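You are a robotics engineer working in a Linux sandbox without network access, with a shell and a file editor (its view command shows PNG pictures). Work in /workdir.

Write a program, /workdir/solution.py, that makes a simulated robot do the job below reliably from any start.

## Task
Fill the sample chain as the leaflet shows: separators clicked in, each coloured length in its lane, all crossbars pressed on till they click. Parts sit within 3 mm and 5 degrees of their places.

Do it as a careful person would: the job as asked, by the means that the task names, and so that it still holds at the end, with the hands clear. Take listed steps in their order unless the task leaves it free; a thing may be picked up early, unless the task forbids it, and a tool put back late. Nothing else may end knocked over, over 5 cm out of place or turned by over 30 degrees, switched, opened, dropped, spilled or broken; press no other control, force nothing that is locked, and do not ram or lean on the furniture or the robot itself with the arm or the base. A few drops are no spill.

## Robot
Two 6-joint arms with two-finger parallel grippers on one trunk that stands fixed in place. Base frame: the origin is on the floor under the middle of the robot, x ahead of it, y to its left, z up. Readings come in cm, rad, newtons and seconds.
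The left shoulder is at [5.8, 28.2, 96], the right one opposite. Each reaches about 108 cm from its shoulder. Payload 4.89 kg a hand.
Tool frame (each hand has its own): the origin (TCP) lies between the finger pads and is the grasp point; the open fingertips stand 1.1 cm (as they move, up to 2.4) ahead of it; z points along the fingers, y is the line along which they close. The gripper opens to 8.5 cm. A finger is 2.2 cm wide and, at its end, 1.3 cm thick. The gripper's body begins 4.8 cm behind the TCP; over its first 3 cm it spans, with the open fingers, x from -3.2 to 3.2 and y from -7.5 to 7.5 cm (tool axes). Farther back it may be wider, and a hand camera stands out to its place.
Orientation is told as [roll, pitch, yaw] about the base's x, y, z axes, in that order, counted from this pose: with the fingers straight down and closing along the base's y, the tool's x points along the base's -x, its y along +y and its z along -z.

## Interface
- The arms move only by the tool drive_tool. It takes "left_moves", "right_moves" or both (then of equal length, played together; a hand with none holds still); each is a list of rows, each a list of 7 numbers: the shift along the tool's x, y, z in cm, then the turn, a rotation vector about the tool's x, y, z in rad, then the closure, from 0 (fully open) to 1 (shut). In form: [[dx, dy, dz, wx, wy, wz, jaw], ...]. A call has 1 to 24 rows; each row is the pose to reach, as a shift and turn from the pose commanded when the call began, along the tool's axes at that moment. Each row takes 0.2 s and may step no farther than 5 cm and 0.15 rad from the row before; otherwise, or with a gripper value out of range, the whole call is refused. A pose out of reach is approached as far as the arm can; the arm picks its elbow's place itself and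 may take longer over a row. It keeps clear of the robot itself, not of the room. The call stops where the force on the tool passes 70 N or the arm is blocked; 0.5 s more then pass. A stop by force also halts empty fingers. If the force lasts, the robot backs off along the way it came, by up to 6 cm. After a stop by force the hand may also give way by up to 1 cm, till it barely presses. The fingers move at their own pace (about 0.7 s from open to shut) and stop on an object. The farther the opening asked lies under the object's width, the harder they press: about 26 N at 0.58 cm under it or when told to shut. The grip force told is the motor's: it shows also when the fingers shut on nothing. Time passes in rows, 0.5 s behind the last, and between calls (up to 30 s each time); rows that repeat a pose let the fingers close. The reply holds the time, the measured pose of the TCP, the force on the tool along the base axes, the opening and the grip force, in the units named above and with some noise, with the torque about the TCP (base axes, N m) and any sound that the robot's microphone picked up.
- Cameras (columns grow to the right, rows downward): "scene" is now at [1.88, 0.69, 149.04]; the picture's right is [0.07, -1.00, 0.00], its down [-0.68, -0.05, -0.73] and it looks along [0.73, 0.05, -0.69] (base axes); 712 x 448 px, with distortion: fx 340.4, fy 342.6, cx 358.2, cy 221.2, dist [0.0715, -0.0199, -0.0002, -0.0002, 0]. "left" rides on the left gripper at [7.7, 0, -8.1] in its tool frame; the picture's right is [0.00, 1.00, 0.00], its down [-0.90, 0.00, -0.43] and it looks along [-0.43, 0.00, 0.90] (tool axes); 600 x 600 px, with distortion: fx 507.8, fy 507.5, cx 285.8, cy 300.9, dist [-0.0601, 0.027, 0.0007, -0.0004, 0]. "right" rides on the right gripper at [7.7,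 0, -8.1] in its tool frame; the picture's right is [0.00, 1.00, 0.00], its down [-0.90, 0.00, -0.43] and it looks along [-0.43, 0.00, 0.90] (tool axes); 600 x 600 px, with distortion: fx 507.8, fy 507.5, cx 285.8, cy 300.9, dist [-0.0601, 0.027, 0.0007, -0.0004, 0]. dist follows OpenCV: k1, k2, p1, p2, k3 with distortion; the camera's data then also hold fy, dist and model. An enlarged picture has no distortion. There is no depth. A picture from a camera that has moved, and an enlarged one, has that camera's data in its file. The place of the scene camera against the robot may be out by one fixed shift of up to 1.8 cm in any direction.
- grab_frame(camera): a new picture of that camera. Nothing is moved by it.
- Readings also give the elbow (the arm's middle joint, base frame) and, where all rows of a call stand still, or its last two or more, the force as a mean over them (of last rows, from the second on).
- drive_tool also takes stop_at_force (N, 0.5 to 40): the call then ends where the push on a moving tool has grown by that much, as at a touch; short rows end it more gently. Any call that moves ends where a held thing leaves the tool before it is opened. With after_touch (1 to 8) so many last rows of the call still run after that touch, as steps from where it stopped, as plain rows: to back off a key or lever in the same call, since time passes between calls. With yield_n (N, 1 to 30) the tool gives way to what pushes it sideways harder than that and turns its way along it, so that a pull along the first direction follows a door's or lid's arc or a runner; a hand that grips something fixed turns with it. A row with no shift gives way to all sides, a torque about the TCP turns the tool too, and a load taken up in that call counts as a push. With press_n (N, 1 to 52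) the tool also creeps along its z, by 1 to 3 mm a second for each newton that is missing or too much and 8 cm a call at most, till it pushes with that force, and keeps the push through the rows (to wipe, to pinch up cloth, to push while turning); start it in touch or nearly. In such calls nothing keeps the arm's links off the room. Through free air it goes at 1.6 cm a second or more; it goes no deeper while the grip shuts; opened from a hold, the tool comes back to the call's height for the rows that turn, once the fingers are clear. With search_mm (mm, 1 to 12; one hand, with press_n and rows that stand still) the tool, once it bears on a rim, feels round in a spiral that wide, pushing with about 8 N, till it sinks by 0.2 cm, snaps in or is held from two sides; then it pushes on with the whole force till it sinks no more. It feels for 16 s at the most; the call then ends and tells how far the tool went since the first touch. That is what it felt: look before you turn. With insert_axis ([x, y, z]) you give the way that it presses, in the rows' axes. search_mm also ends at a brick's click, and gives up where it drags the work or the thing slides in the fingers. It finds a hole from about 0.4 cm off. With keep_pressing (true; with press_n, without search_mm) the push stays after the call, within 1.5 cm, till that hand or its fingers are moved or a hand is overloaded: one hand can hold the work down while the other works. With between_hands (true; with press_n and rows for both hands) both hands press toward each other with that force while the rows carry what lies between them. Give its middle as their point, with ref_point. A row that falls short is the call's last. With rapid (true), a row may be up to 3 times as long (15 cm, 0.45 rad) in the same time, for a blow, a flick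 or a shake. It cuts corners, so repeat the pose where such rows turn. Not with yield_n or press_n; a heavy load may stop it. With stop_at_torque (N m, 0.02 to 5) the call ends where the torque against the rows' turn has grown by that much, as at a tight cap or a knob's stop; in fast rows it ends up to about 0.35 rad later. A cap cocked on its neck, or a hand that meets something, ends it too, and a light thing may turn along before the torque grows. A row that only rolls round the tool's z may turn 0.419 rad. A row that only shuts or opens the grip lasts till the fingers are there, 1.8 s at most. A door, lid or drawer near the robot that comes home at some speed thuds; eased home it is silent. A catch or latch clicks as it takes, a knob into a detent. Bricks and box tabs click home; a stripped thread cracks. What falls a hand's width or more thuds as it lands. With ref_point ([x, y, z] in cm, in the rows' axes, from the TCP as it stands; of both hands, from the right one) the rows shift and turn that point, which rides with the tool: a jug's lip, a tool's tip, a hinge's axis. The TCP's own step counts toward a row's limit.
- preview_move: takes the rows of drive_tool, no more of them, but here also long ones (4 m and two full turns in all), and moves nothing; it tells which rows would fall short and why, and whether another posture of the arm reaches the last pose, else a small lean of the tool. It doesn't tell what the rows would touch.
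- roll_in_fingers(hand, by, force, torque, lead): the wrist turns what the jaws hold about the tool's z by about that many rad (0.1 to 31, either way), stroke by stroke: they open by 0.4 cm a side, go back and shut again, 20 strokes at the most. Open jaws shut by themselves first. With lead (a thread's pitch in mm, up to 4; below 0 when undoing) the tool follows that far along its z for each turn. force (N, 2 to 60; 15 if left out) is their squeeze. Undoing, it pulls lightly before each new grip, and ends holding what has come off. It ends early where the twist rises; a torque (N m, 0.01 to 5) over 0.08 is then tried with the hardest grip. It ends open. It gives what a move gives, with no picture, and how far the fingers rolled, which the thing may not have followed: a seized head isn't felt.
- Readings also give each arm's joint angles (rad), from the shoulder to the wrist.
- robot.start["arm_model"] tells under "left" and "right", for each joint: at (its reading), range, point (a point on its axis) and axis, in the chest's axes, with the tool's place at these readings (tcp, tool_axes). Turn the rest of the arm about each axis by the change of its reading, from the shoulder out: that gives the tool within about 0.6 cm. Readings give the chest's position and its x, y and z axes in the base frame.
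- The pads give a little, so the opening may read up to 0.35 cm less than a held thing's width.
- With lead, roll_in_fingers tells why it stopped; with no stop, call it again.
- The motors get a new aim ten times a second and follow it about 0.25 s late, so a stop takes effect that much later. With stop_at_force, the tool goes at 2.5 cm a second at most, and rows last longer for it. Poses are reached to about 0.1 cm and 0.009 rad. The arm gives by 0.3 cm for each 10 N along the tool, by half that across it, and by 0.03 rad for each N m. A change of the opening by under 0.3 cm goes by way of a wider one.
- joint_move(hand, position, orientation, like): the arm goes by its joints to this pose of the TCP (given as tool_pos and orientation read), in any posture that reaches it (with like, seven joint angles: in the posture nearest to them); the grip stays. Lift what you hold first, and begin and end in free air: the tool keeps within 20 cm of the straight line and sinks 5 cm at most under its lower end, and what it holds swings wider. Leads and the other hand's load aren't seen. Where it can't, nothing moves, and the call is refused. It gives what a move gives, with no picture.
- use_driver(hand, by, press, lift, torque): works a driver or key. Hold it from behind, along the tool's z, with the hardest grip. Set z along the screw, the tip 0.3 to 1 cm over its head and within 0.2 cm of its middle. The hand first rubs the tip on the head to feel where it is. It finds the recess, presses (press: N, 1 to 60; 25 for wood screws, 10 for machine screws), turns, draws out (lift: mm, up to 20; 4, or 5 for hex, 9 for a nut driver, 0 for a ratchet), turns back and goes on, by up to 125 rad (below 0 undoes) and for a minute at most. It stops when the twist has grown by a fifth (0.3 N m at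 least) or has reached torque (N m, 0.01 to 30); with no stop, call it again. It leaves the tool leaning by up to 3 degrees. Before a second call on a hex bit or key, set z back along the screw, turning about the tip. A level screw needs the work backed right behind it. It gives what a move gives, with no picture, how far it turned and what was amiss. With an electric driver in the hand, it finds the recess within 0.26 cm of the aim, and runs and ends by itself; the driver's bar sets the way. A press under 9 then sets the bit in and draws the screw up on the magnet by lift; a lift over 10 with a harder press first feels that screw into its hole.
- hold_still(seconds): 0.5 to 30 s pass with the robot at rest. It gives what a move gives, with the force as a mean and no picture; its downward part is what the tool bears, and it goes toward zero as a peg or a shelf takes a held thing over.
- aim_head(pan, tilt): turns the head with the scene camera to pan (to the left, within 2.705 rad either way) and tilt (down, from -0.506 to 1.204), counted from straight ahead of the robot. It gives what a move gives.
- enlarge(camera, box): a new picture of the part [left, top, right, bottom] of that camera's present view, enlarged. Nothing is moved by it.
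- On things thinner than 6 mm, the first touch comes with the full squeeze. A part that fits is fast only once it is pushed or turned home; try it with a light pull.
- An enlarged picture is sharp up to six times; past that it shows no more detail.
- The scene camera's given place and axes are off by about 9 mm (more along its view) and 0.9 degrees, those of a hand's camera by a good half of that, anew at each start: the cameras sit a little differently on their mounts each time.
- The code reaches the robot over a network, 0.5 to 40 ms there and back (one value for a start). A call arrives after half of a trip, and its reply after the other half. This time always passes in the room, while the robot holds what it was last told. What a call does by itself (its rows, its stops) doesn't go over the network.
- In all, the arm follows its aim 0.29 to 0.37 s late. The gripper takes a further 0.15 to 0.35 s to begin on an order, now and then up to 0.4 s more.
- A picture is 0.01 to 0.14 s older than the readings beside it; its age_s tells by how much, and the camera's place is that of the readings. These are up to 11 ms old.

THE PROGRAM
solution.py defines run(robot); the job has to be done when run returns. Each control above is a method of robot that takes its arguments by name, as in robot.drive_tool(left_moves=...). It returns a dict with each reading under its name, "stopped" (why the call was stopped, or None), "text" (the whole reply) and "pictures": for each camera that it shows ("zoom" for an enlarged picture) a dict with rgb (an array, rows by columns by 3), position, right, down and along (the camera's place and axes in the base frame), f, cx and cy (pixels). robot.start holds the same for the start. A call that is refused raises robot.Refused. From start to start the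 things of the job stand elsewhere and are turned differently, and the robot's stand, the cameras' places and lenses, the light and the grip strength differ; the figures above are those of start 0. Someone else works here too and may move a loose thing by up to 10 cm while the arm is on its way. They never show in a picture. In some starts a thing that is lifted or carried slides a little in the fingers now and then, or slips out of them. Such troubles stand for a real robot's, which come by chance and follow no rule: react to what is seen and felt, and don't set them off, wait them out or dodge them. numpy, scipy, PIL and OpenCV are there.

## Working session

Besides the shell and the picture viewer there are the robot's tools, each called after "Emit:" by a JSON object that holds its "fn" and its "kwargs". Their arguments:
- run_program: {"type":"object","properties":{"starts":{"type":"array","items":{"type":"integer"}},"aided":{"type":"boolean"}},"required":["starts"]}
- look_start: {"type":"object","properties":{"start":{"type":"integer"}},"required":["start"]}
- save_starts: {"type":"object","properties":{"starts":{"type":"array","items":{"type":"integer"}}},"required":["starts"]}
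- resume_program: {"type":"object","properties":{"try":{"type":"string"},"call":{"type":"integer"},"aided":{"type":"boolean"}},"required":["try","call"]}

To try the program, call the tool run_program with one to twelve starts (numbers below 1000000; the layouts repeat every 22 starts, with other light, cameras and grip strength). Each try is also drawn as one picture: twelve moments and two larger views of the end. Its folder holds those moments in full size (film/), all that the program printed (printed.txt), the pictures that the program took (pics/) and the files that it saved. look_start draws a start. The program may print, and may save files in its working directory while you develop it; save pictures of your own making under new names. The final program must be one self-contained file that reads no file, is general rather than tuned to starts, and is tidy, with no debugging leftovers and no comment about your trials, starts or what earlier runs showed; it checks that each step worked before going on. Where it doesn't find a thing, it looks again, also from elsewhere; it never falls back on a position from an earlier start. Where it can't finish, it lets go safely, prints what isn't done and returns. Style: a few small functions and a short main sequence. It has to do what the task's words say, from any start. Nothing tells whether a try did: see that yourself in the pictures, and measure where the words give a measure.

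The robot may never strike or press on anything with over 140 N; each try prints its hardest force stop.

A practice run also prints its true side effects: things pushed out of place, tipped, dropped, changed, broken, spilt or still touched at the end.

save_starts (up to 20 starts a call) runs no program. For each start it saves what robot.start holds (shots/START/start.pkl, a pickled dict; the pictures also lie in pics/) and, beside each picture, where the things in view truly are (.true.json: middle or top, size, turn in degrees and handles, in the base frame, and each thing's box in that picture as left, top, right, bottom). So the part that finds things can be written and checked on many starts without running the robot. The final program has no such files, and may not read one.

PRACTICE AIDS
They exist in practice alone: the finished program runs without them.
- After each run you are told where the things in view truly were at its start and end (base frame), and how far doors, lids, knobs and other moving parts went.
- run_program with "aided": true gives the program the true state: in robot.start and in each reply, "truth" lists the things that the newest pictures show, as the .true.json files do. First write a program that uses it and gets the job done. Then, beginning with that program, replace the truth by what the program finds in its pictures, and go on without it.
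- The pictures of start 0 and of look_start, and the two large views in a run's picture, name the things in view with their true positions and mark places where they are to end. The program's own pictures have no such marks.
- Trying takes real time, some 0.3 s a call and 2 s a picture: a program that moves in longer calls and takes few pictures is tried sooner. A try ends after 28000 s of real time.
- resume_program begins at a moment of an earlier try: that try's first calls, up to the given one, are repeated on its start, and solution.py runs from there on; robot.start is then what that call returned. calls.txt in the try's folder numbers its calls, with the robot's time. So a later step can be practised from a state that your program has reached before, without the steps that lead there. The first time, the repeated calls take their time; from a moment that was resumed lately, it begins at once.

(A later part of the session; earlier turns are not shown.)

View /workdir/tmp/v.png

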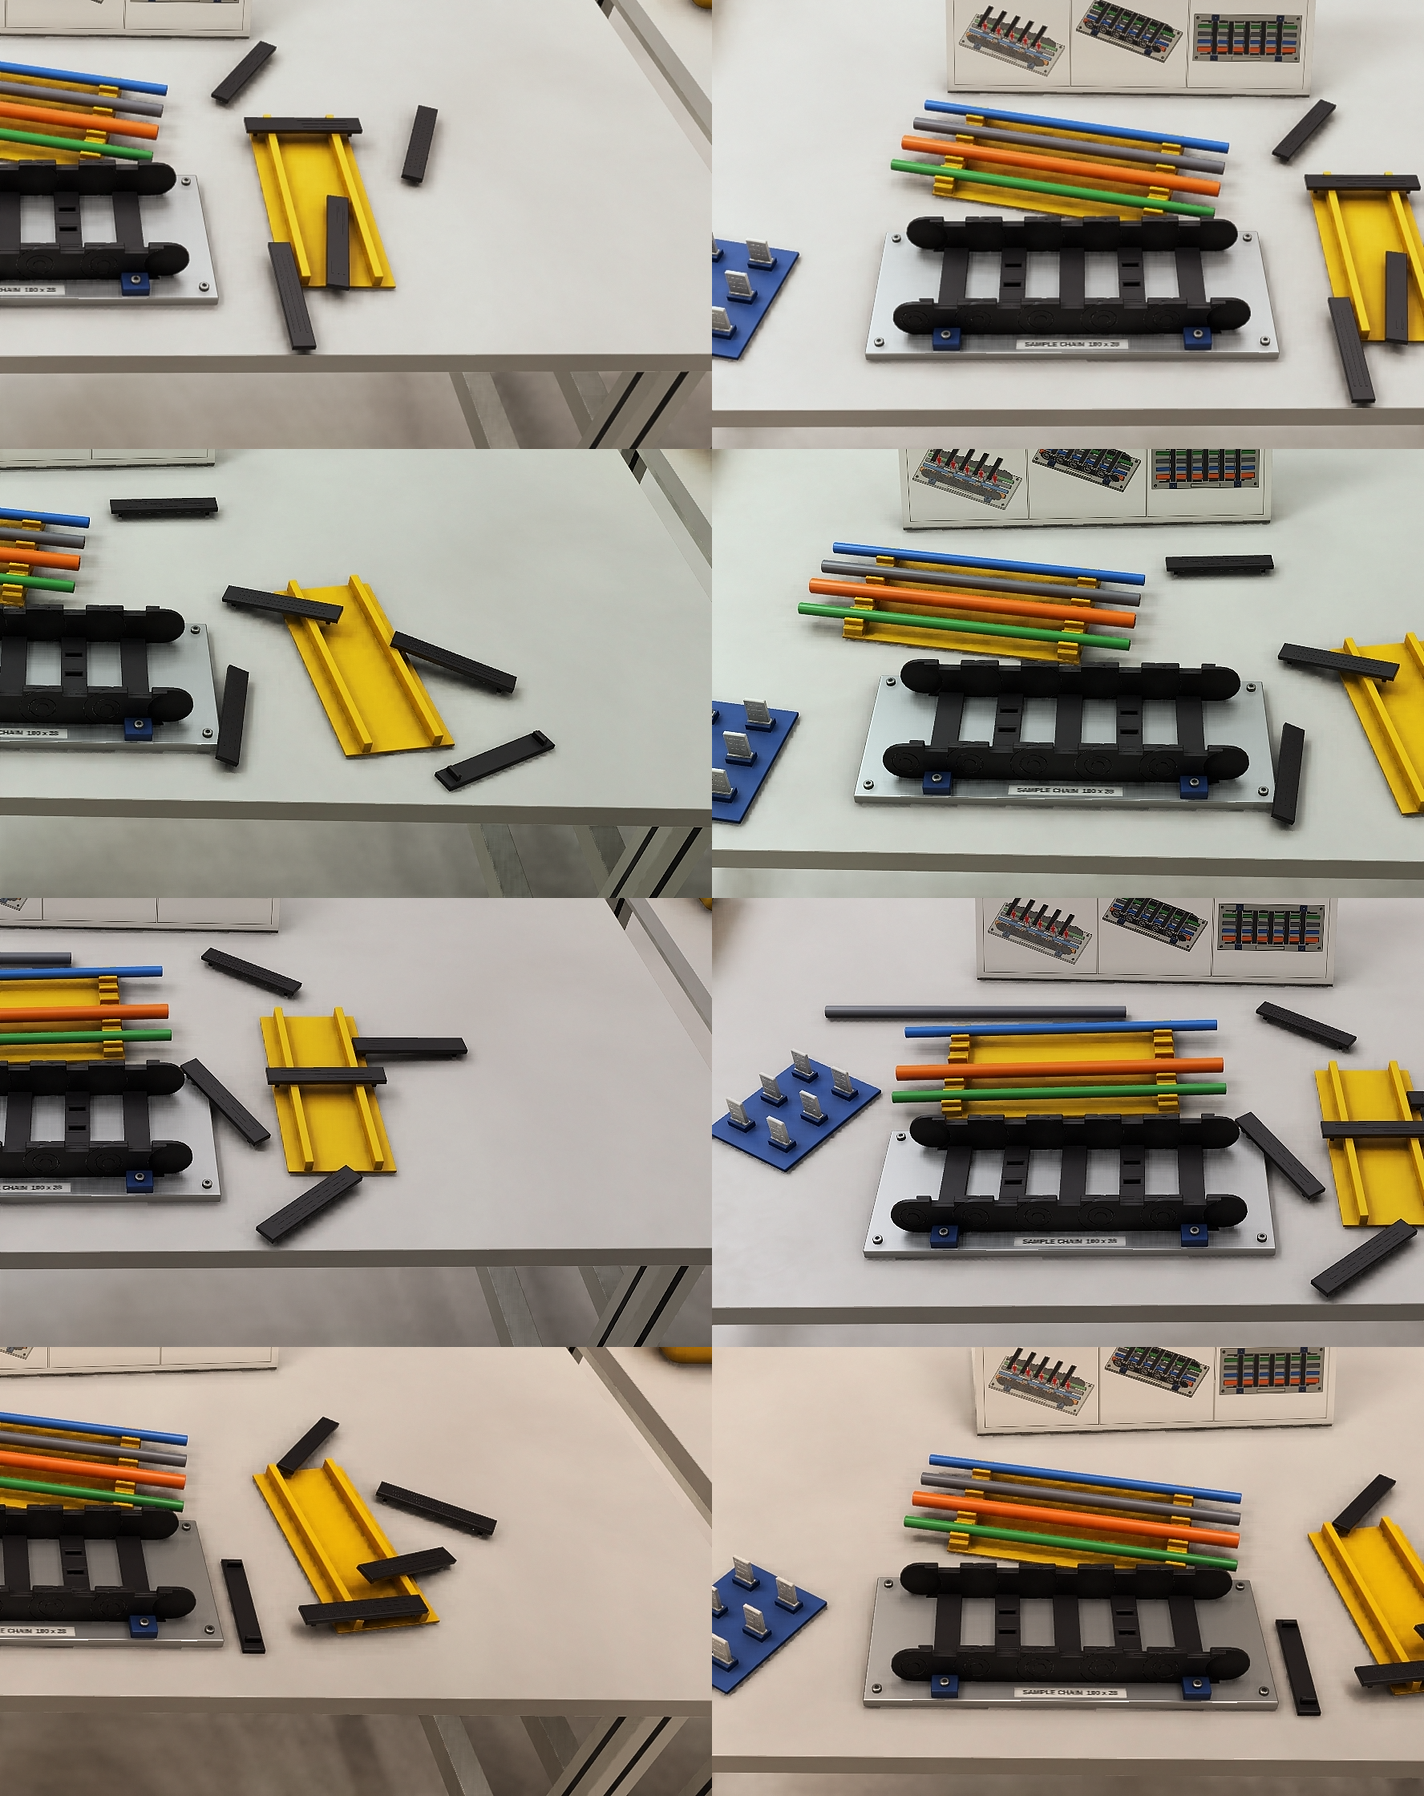

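```bash
cd /workdir && ls && cat src/a_core.py
```

```text
dev
pics
runs
shots
solution.py
src
start0
tmp
"""Fill the sample chain: six separators, four coloured lengths, five crossbars.

Lengths are in cm. All poses are 4 x 4 matrices in the chain's frame: origin on the bench
under the chain's middle, x across the chain (away from the robot), y along it, z up.
"""
import itertools

import cv2
import numpy as np
from scipy.optimize import least_squares
from scipy.spatial.transform import Rotation

X, Y, Z = np.eye(3)
BENCH_HEIGHT = 74.0
FINGERS_DOWN = np.diag([-1.0, 1.0, -1.0])
CAMERA_AT = np.array([7.7, 0.0, -8.1])
CAMERA_LEAN = 0.447
TRAVEL_Z = 13.0

FLOOR_Z, NOTCH_Z, WALL_Z = 1.6, 4.4, 5.0
LINKS = (-11.2, -5.6, 0.0, 5.6, 11.2)
SCREWS = np.array([[sx * x, sy * y, z] for x, y, z in ((6.9, 11.2, 2.5), (6.8, 17.3, 1.5))
                   for sx in (-1, 1) for sy in (-1, 1)])


class Failed(Exception):
    """A step did not work."""


# ---------------------------------------------------------------- geometry

def unit(v):
    return np.asarray(v, float) / np.linalg.norm(v)


def turn(vector):
    return Rotation.from_rotvec(np.array(vector, float)).as_matrix()


def turn_of(matrix):
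    return Rotation.from_matrix(matrix[:3, :3]).as_rotvec()


def pose(place=(0, 0, 0), axes=np.eye(3)):
    result = np.eye(4)
    result[:3, :3], result[:3, 3] = axes, place
    return result


def step(six):
    return pose(six[:3], turn(six[3:6]))


def inverse(p):
    return pose(-p[:3, 3] @ p[:3, :3], p[:3, :3].T)


def apply(p, points):
    return np.asarray(points, float) @ p[:3, :3].T + p[:3, 3]


def shifted(p, by):
    return pose(by) @ p


def axes_from(z, y):
    """Right-handed axes with this z, and their y as near to the given one as can be."""
    z = unit(z)
    x = unit(np.cross(y, z))
    return np.column_stack([x, np.cross(z, x), z])


def span(low, high, spacing):
    return np.linspace(low, high, int(round((high - low) / spacing)) + 1)


def lattice(xs, ys, zs):
    return np.stack(np.meshgrid(xs, ys, zs, indexing="ij"), -1).reshape(-1, 3).astype(float)


def plane(xs, ys, z):
    return lattice(xs, ys, [z]).reshape(len(xs), len(ys), 3)


# ---------------------------------------------------------------- pictures

class View:
    """An undistorted picture with the pose of its camera."""

    def __init__(self, picture, eye):
        self.rgb = np.ascontiguousarray(picture["rgb"])
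        self.grey = cv2.cvtColor(self.rgb, cv2.COLOR_RGB2GRAY).astype(np.float32)
        self.f, self.centre = picture["f"], np.array([picture["cx"], picture["cy"]])
        axes = np.column_stack([picture["right"], picture["down"], picture["along"]])
        self.told = pose(picture["position"], Rotation.from_matrix(axes).as_matrix())
        self.eye = eye

    @property
    def pose(self):
        return inverse(self.eye.chain) @ self.told @ self.eye.mount

    def project(self, points):
        q = apply(inverse(self.pose), points)
        return q[..., :2] / np.maximum(q[..., 2:], 1e-3) * self.f + self.centre

    def scale(self, points):
        """Pixels per cm at these points."""
        return self.f / np.linalg.norm(points - self.pose[:3, 3], axis=-1)

    def sample(self, image, points, outside=0.0):
        uv = self.project(points).astype(np.float32)
        flat = uv.reshape(-1, 2)
        flat = np.resize(flat, (-(-len(flat) // 512), 512, 2))
        got = cv2.remap(image, flat, None, cv2.INTER_LINEAR, borderValue=(outside,) * 4)
        count = uv.size // 2
        return got.reshape((-1,) + image.shape[2:])[:count].reshape(uv.shape[:-1] + image.shape[2:])

    def darkness(self):
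        """1 on black plastic, 0 on anything bright or coloured."""
        value = self.rgb.max(2).astype(np.float32)
        return np.clip((0.62 - value / np.percentile(value, 80)) / 0.16, 0, 1).astype(np.float32)


class Eye:
    """A camera, with what has been learnt about its mount and the chain's place."""

    def __init__(self, robot, name, chain):
        self.robot, self.name, self.chain, self.mount = robot, name, chain, np.eye(4)
        self.lens = robot.start["pictures"][name]

    def picture(self, told=None, points=None):
        """The whole view, or the part that holds the points (seen from the camera pose told)."""
        size = np.array(self.lens["rgb"].shape[1::-1], float)
        low, high = np.zeros(2), size
        if points is not None:
            q = apply(inverse(inverse(self.chain) @ told @ self.mount), points)
            uv = q[:, :2] / np.maximum(q[:, 2:], 1.0) * self.lens["f"] + [self.lens["cx"], self.lens["cy"]]
            half = size / 2 * np.clip((np.ptp(uv, axis=0) / size).max(), 1 / 6, 1)
            middle = np.clip((uv.min(0) + uv.max(0)) / 2, half, size - half)
            low, high = middle - half, middle + half
        reply = self.robot.enlarge(camera=self.name, box=[int(round(c)) for c in (*low, *high)])
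        return View(reply["pictures"]["zoom"], self)


# ---------------------------------------------------------------- arms

class Arm:
    """One arm with its gripper and its camera; poses are in the chain's frame."""

    OFFSET, WRIST, HAND, REACH = 13.4, 10.0, 24.2, 80.8

    def __init__(self, robot, name, chain):
        self.robot, self.name = robot, name
        self.side = 1 if name == "left" else -1
        self.eye = Eye(robot, name, chain)
        self.reply, self.jaw = robot.start, 0.0
        self.foot = np.add(robot.start["chest position"], [6.0, 42.0 * self.side, 0.0])

    def reading(self, key):
        return np.array(self.reply[f"{self.name}_{key}"], float)

    @property
    def pose(self):
        axes = Rotation.from_euler("xyz", self.reading("orientation")).as_matrix() @ FINGERS_DOWN
        return inverse(self.eye.chain) @ pose(self.reading("tool_pos"), axes)

    @property
    def base(self):
        return apply(inverse(self.eye.chain), self.foot)

    def wrist(self, place, z):
        """How far the arm is stretched, and the tool's x axis at zero roll of the wrist."""
        centre = place - self.HAND * z - self.base
        aside = np.arcsin(min(1.0, self.OFFSET / np.hypot(*centre[:2])))
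        heading = np.arctan2(centre[1], centre[0]) + self.side * aside
        ahead = np.array([np.cos(heading), np.sin(heading), 0.0])
        link = unit(np.cross(z, np.cross(Z, ahead)))
        joint = centre - self.WRIST * link
        return np.hypot(joint @ ahead, joint[2]), -link

    def posture(self, tool):
        stretch, x = self.wrist(tool[:3, 3], tool[:3, 2])
        return stretch, np.arctan2(x @ tool[:3, 1], x @ tool[:3, 0])

    def reaches(self, tool):
        stretch, roll = self.posture(tool)
        return 30 < stretch < self.REACH and abs(roll) < 2.95

    def between(self, a, b, share):
        """The pose on the way from a to b, with the wrist kept within its range."""
        place = a[:3, 3] + share * (b[:3, 3] - a[:3, 3])
        if np.linalg.norm(turn_of(inverse(a) @ b)) < 0.5 and abs(self.posture(a)[1] - self.posture(b)[1]) < 1.5:
            return pose(place, a[:3, :3] @ turn(share * turn_of(inverse(a) @ b)))
        z = unit(a[:3, 2] + share * (b[:3, 2] - a[:3, 2]))
        roll = (1 - share) * self.posture(a)[1] + share * self.posture(b)[1]
        x = turn(-z * roll) @ self.wrist(place, z)[1]
        return pose(place, np.column_stack([x, np.cross(z, x), z]))

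    def path(self, a, b, pace):
        """Poses from a to b in steps that a row may take."""
        for count in itertools.count(max(1, int(np.ceil(np.linalg.norm(b[:3, 3] - a[:3, 3]) / pace)))):
            poses = [self.between(a, b, k / count) for k in range(count + 1)]
            if all(np.linalg.norm(turn_of(inverse(p) @ q)) < 0.12 for p, q in zip(poses, poses[1:])):
                return poses[1:]

    def drive(self, poses, **options):
        """Play the poses as rows; returns why the arm stopped, if it did."""
        start = inverse(self.pose)
        rows = [[*(start @ p)[:3, 3], *turn_of(start @ p), self.jaw] for p in poses]
        self.reply = self.robot.drive_tool(**{f"{self.name}_moves": np.array(rows).tolist()}, **options)
        return self.reply["stopped"]

    def move(self, *goals, pace=4.0, **options):
        """Go through the goals in turn; returns why the arm stopped, if it did."""
        poses = [self.pose]
        for goal in goals:
            poses += self.path(poses[-1], goal, pace)
        for chunk in np.array_split(np.array(poses[1:]), -(-(len(poses) - 1) // 18)):
            if self.drive(chunk, **options):
                return self.reply["stopped"]
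        return None

    def settle(self, goal):
        """Take out what a long move leaves over."""
        for _ in range(3):
            error = inverse(self.pose) @ goal
            if np.linalg.norm(error[:3, 3]) < 0.03 and np.linalg.norm(turn_of(error)) < 0.005:
                return
            self.move(goal)

    def camera_on(self, target, distance, heading, slant):
        """The tool pose whose camera faces the target along the heading, slanted from straight down."""
        axes = turn(Z * heading) @ turn(Y * (CAMERA_LEAN - slant)) @ FINGERS_DOWN
        along = axes @ turn(-Y * CAMERA_LEAN) @ Z
        return pose(target - distance * along - axes @ CAMERA_AT, axes)

    def look(self, points=None):
        camera = pose(CAMERA_AT, turn(-Y * CAMERA_LEAN) @ turn(Z * np.pi / 2))
        return self.eye.picture(self.eye.chain @ self.pose @ camera, points)


# ---------------------------------------------------------------- the chain

def chain_offset(view, reach, angles):
    """The shift and turn on the bench that lay the chain's black ladder on the picture."""
    walls = lattice([-5.4, 5.4], span(-14, 14, 1.4), [2.0, 3.2, 4.3])
    rungs = lattice(span(-4, 4, 1), LINKS, [FLOOR_Z])
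    gaps = lattice(span(-2, 4, 1), [-14, -8.4, -2.8, 2.8, 8.4, 14], [1.0])
    around = np.vstack([lattice([-9.5, 11], span(-15, 15, 1.5), [0]), lattice(span(-6, 6, 1.5), [-18, 18], [1])])
    dark = cv2.GaussianBlur(view.darkness(), (0, 0), 0.25 * float(view.scale(np.zeros(3))))
    best = np.zeros(3)
    for spacing, width, turns in ((max(0.4, reach / 30), reach, angles), (0.2, 1.0, span(-0.04, 0.04, 0.02))):
        shifts = best * [1, 1, 0] + lattice(span(-width, width, spacing), span(-width, width, spacing), [0])
        tried = []
        for angle in best[2] + np.asarray(turns):
            score = sum(weight * view.sample(dark, shifts[:, None] + part @ turn(Z * angle).T, 0.3).mean(1)
                        for weight, part in ((1, walls), (0.7, rungs), (-0.8, gaps), (-0.6, around)))
            tried.append((score.max(), *shifts[score.argmax(), :2], angle))
        top, *best = max(tried)
        best = np.array(best)
    return top, pose(best * [1, 1, 0], turn(Z * best[2]))


def find_screw(view, near, reach):
    """The pixel of the hexagon socket of the screw near that point, or None."""
    cell, rim = 0.04, 10
    offsets = span(-reach - rim * cell, reach + rim * cell, cell)
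    points = near + plane(offsets, offsets, 0)
    patch = view.sample(view.grey, points)
    radius = np.hypot(*np.mgrid[-rim:rim + 1, -rim:rim + 1]) * cell
    head, mask = cv2.GaussianBlur(np.float32(radius > 0.2), (0, 0), 1), np.float32(radius < 0.35)
    kernel = (head - head[mask > 0].mean()) * mask
    contrast = cv2.matchTemplate(patch, kernel / (kernel ** 2).sum(), cv2.TM_CCORR)
    match = np.nan_to_num(cv2.matchTemplate(patch, head, cv2.TM_CCOEFF_NORMED, mask=mask), posinf=0, neginf=0)
    match *= np.clip(contrast / 40, 0, 1)
    i, j = np.add(np.unravel_index(match[1:-1, 1:-1].argmax(), np.subtract(match.shape, 2)), 1)
    if match[i, j] < 0.75:
        return None
    peak = [(a - c) / (2 * (a - 2 * b + c) - 1e-9) for a, b, c in (match[i - 1:i + 2, j], match[i, j - 1:j + 2])]
    return view.project(points[i + rim, j + rim] + cell * np.clip([*peak, 0], -1, 1))


def sightings(view, offset, reach):
    found = [(view, screw, find_screw(view, apply(offset, screw), reach)) for screw in SCREWS]
    return [item for item in found if item[2] is not None]


def adjust(eye, seen, chain_doubt, mount_doubt):
    """Fit the camera's mount and the chain's place to the screws seen; returns their errors."""
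    chain, mount = eye.chain, np.r_[eye.mount[:3, 3], turn_of(eye.mount)]

    def errors(x):
        eye.mount, eye.chain = step(x[:6]), chain @ step([*x[6:9], 0, 0, x[9]])
        misses = [(view.project(screw) - uv) / view.scale(screw) for view, screw, uv in seen]
        return np.r_[0.02 * x[:6] / mount_doubt, 0.02 * x[6:] / chain_doubt, np.ravel(misses)]

    x = least_squares(errors, np.r_[mount, np.zeros(4)], loss="soft_l1", f_scale=0.04).x
    return np.linalg.norm(errors(x)[10:].reshape(-1, 2), axis=1)


def calibrate(arm):
    """Look at the chain's screws from all round, which gives the camera's mount and the chain's place."""
    doubts = np.array([5, 5, 2, 0.3]), np.array([0.8, 0.8, 0.8, 0.01, 0.01, 0.01])
    views, seen = [], []
    for distance, heading, slant in ((36, 1.6, 0.1), (30, 2.5, -0.35), (29, 1.6, 0.6), (33, 0, 0.55),
                                     (30, -1.5, 0.65), (31, -1.0, 0.2)):
        tools = (arm.camera_on(2 * Z + unit(arm.base * [1, 1, 0]) * back, distance, arm.side * heading, slant)
                 for back in range(0, 16))
        tool = next((t for t in tools if arm.reaches(t)), None)
        if tool is None or arm.move(tool, tool):
            continue
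        views.append(arm.look())
        score, offset = chain_offset(views[-1], 3.0 if seen else 6.0, [0.0] if seen else span(-0.15, 0.15, 0.05))
        if not seen:
            arm.eye.chain, offset = arm.eye.chain @ offset, np.eye(4)
        seen += sightings(views[-1], offset, 0.8)
        if seen:
            adjust(arm.eye, seen, *doubts)
    for reach in (0.4, 0.2):
        seen = [item for view in views for item in sightings(view, np.eye(4), reach)]
        if len(seen) < 14:
            raise Failed("the chain's screws were not found")
        misses = adjust(arm.eye, seen, *doubts)
    print(arm.name, len(seen), np.median(misses), misses.max(), arm.eye.mount[:3, 3], turn_of(arm.eye.mount), arm.eye.chain[:3, 3], turn_of(arm.eye.chain))  # DEBUG
    if np.median(misses) > 0.08:
        raise Failed("the hand camera could not be calibrated")
```

```bash
cd /workdir && cat src/b_job.py && cat dev/dbg.py && cat dev/vw.py && cat dev/mk.py && cat dev/vant.py && cat tmp/mm.py
```

```text
class Job:
    def __init__(self, robot):
        self.robot = robot
        guess = pose([78.0, 0.0, BENCH_HEIGHT])
        self.left, self.right = Arm(robot, "left", guess), Arm(robot, "right", guess)
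        self.head = Eye(robot, "scene", guess)

    def park(self, arm):
        rest = inverse(arm.eye.chain) @ pose([48, 62 * arm.side, 104], FINGERS_DOWN)
        arm.move(rest)

    def overview(self, points=None):
        return self.head.picture(self.head_told, points)

    def find_chain(self):
        self.park(self.left)
        self.park(self.right)
        self.robot.aim_head(pan=0.0, tilt=0.76)
        view = self.head.picture()
        self.head_told = view.told
        view = self.overview(lattice([-20, 25], [-45, 45], [0]))
        score, offset = chain_offset(view, 27.0, span(-0.5, 0.5, 0.1))
        print("chain", score, (self.head.chain @ offset)[:3, 3], turn_of(offset))  # DEBUG
        self.left.eye.chain = self.right.eye.chain = self.head.chain = self.head.chain @ offset


import pickle
np.set_printoptions(precision=3, suppress=True, linewidth=170)
KNOWN={'stopped','text','time','truth','pictures','chest position','chest axes','head pan, tilt','arm_model'}|{h+'_'+k for h in('left','right') for k in('tool_pos','orientation','wrist_force','wrist_torque','grip_width','grip_force','joint angles','elbow')}
def show(arm,tag=''):
    st=arm.reply; p=arm.pose
    print(tag,'t',st['time'],arm.name[0],p[:3,3],'z',p[:3,2],'F',arm.reading('wrist_force'),'T',arm.reading('wrist_torque'),'w',arm.reading('grip_width'),'g',arm.reading('grip_force'),{k:v for k,v in st.items() if k not in KNOWN and 'joints allow' not in k and 'mean force' not in k and 'stopped' not in k} or '',(st['stopped'] or '')[:60])
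def truth(robot,arm,name,cam='scene'):
    out=[]
    for t in robot.grab_frame(camera=cam)['truth']:
        if name in t['name'] and 'stand' not in t['name']:
            c=apply(inverse(arm.eye.chain),t['centre']); c[2]=t['centre'][2]-74
            out.append((c,t['yaw'],t['tilt']))
    return out

import builtins
_log=open('log.txt','w')
def print(*a): builtins.print(*a,file=_log,flush=True)
def trace():
    d=Arm.drive
    def drive(self,poses,**o):
        r=d(self,poses,**o); show(self,'   .%d yaw%.3f'%(len(poses),np.arctan2(self.pose[1,1],self.pose[0,1]))); return r
    Arm.drive=drive
def tr(robot,arm,cam='scene'):
    T=robot.grab_frame(camera=cam)['truth']
    return [(t['name'],apply(inverse(arm.eye.chain),t['centre'])*[1,1,0]+Z*(t['centre'][2]-74),t['yaw'],t['tilt']) for t in T]
def dump(T,key=''):
    print('   T',' | '.join(f"{n[:5]} {c[0]:.1f} {c[1]:.1f} {c[2]:.1f} y{y:.0f} t{t:.0f}" for n,c,y,t in sorted(T,key=lambda t:(t[0],t[1][1])) if key in n))
import pickle,glob,sys,types
exec(''.join(open(f).read() for f in sorted(glob.glob('/workdir/src/*.py')) if 'z_main' not in f))
np.set_printoptions(precision=3, suppress=True, linewidth=170)
class E_:
    def __init__(s,n,c,m): s.name,s.chain,s.mount=n,c,m
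def load(run):
    log,cal=pickle.load(open(f'/workdir/runs/{run}/views.pkl','rb'))
    eyes={n:E_(n,*v[:2]) for n,v in cal.items()}
    if 'scene' not in eyes: eyes['scene']=E_('scene',eyes['left'].chain,np.eye(4))
    out={}
    for tag,d,cam in log:
        if isinstance(d,dict): out[tag]=View(d,eyes[cam])
        else: out[tag]=(d,cam)
    return out,eyes
def sheet(ims,cols,size=None,out='/workdir/tmp/v.png'):
    if size: ims=[cv2.resize(i,None,fx=size/i.shape[1],fy=size/i.shape[1],interpolation=cv2.INTER_AREA if size<i.shape[1] else cv2.INTER_CUBIC) for i in ims]
    h=max(i.shape[0] for i in ims); w=max(i.shape[1] for i in ims); W=np.zeros((h*((len(ims)+cols-1)//cols),w*cols,3),np.uint8)
    for k,i in enumerate(ims): W[k//cols*h:k//cols*h+i.shape[0],k%cols*w:k%cols*w+i.shape[1]]=i if i.ndim==3 else i[...,None]
    cv2.imwrite(out,W[:,:,::-1])
def lab(im,t):
    im=im.copy(); cv2.putText(im,t,(3,18),0,.7,(255,0,0),2); return im
import sys,pickle,glob
# mk.py exp.py [calrun]
src=''.join(open(f).read() for f in sorted(glob.glob('/workdir/src/*.py')) if 'z_main' not in f)+open('/workdir/dev/dbg.py').read()
if len(sys.argv)>2:
    cal=pickle.load(open(f'/workdir/runs/{sys.argv[2]}/cal.pkl','rb'))
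    import json
    lens={c:json.load(open(f'/workdir/runs/{sys.argv[2]}/pics/000_{c}.json')) for c in('left','right','scene')}
    src+=f'''
CAL={ {k:[m.tolist() for m in v] for k,v in cal.items()} !r}
LENS={lens!r}
def resumed(robot):
    robot.start['pictures']={{c:dict(l,rgb=np.zeros((448,712,3) if c=='scene' else (600,600,3),np.uint8)) for c,l in LENS.items()}}
    robot.start.update(robot.hold_still(seconds=0.5)|{{'pictures':robot.start['pictures']}})
    job=Job(robot)
    for a in (job.left,job.right):
        a.eye.chain,a.eye.mount=map(np.array,CAL[a.name])
        a.jaw=1. if a.reading('grip_force')>5 else float(np.clip(1-a.reading('grip_width')/8.5,0,1))
    job.head.chain=job.left.eye.chain
    if 'scene' in CAL: job.head.chain,job.head.mount,job.head_told=map(np.array,CAL['scene'])
    return job
'''
open('/workdir/solution.py','w').write(src+open(sys.argv[1]).read())
def vantage(arm, target, sight, distance):
    best=None
    now=arm.pose
    for slant in span(0,.9,.15):
      for az in span(0,6.02,.262):
        along=turn(Z*az)@turn(-Y*slant)@-Z
        for roll in span(0,5.76,.524):
            axes=axes_from(along,turn(Z*roll)@Y)@turn(Y*CAMERA_LEAN)
            if axes[2,2]>-.65: continue
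            tool=pose(target-distance*along-axes@CAMERA_AT,axes)
            cost=8*np.linalg.norm(along-sight)+(1+axes[2,2])*3+.2*np.linalg.norm(axes-now[:3,:3])
            if (best is None or cost<best[0]) and tool[2,3]>9.5 and apply(arm.eye.chain,target-distance*along)[0]<104 and arm.reaches(tool): best=cost,tool
        if slant==0: break
import sys,glob
from PIL import Image, ImageDraw
def mont(files,out,cols=3,size=600):
    rows=(len(files)+cols-1)//cols
    W=Image.new('RGB',(cols*size,rows*size))
    for i,f in enumerate(files):
        im=Image.open(f).convert('RGB'); s=size/max(im.size); im=im.resize((int(im.size[0]*s),int(im.size[1]*s)),Image.LANCZOS)
        ImageDraw.Draw(im).text((3,3),f.split('/')[-1],fill=(255,0,0))
        W.paste(im,((i%cols)*size,(i//cols)*size))
    W.save(out)
if __name__=='__main__':
    d=glob.glob('runs/%03d_*%s'%(int(sys.argv[1].split('.')[0]),'start'+sys.argv[1].split('.')[1] if '.' in sys.argv[1] else ''))[0]; cols=int(sys.argv[2]); size=int(sys.argv[3])
    fs=[]
    for a in sys.argv[4:]: fs+=sorted(glob.glob(f'{d}/pics/{int(a):03d}_*.png'))
    mont(fs,'tmp/v.png',cols,size)
```

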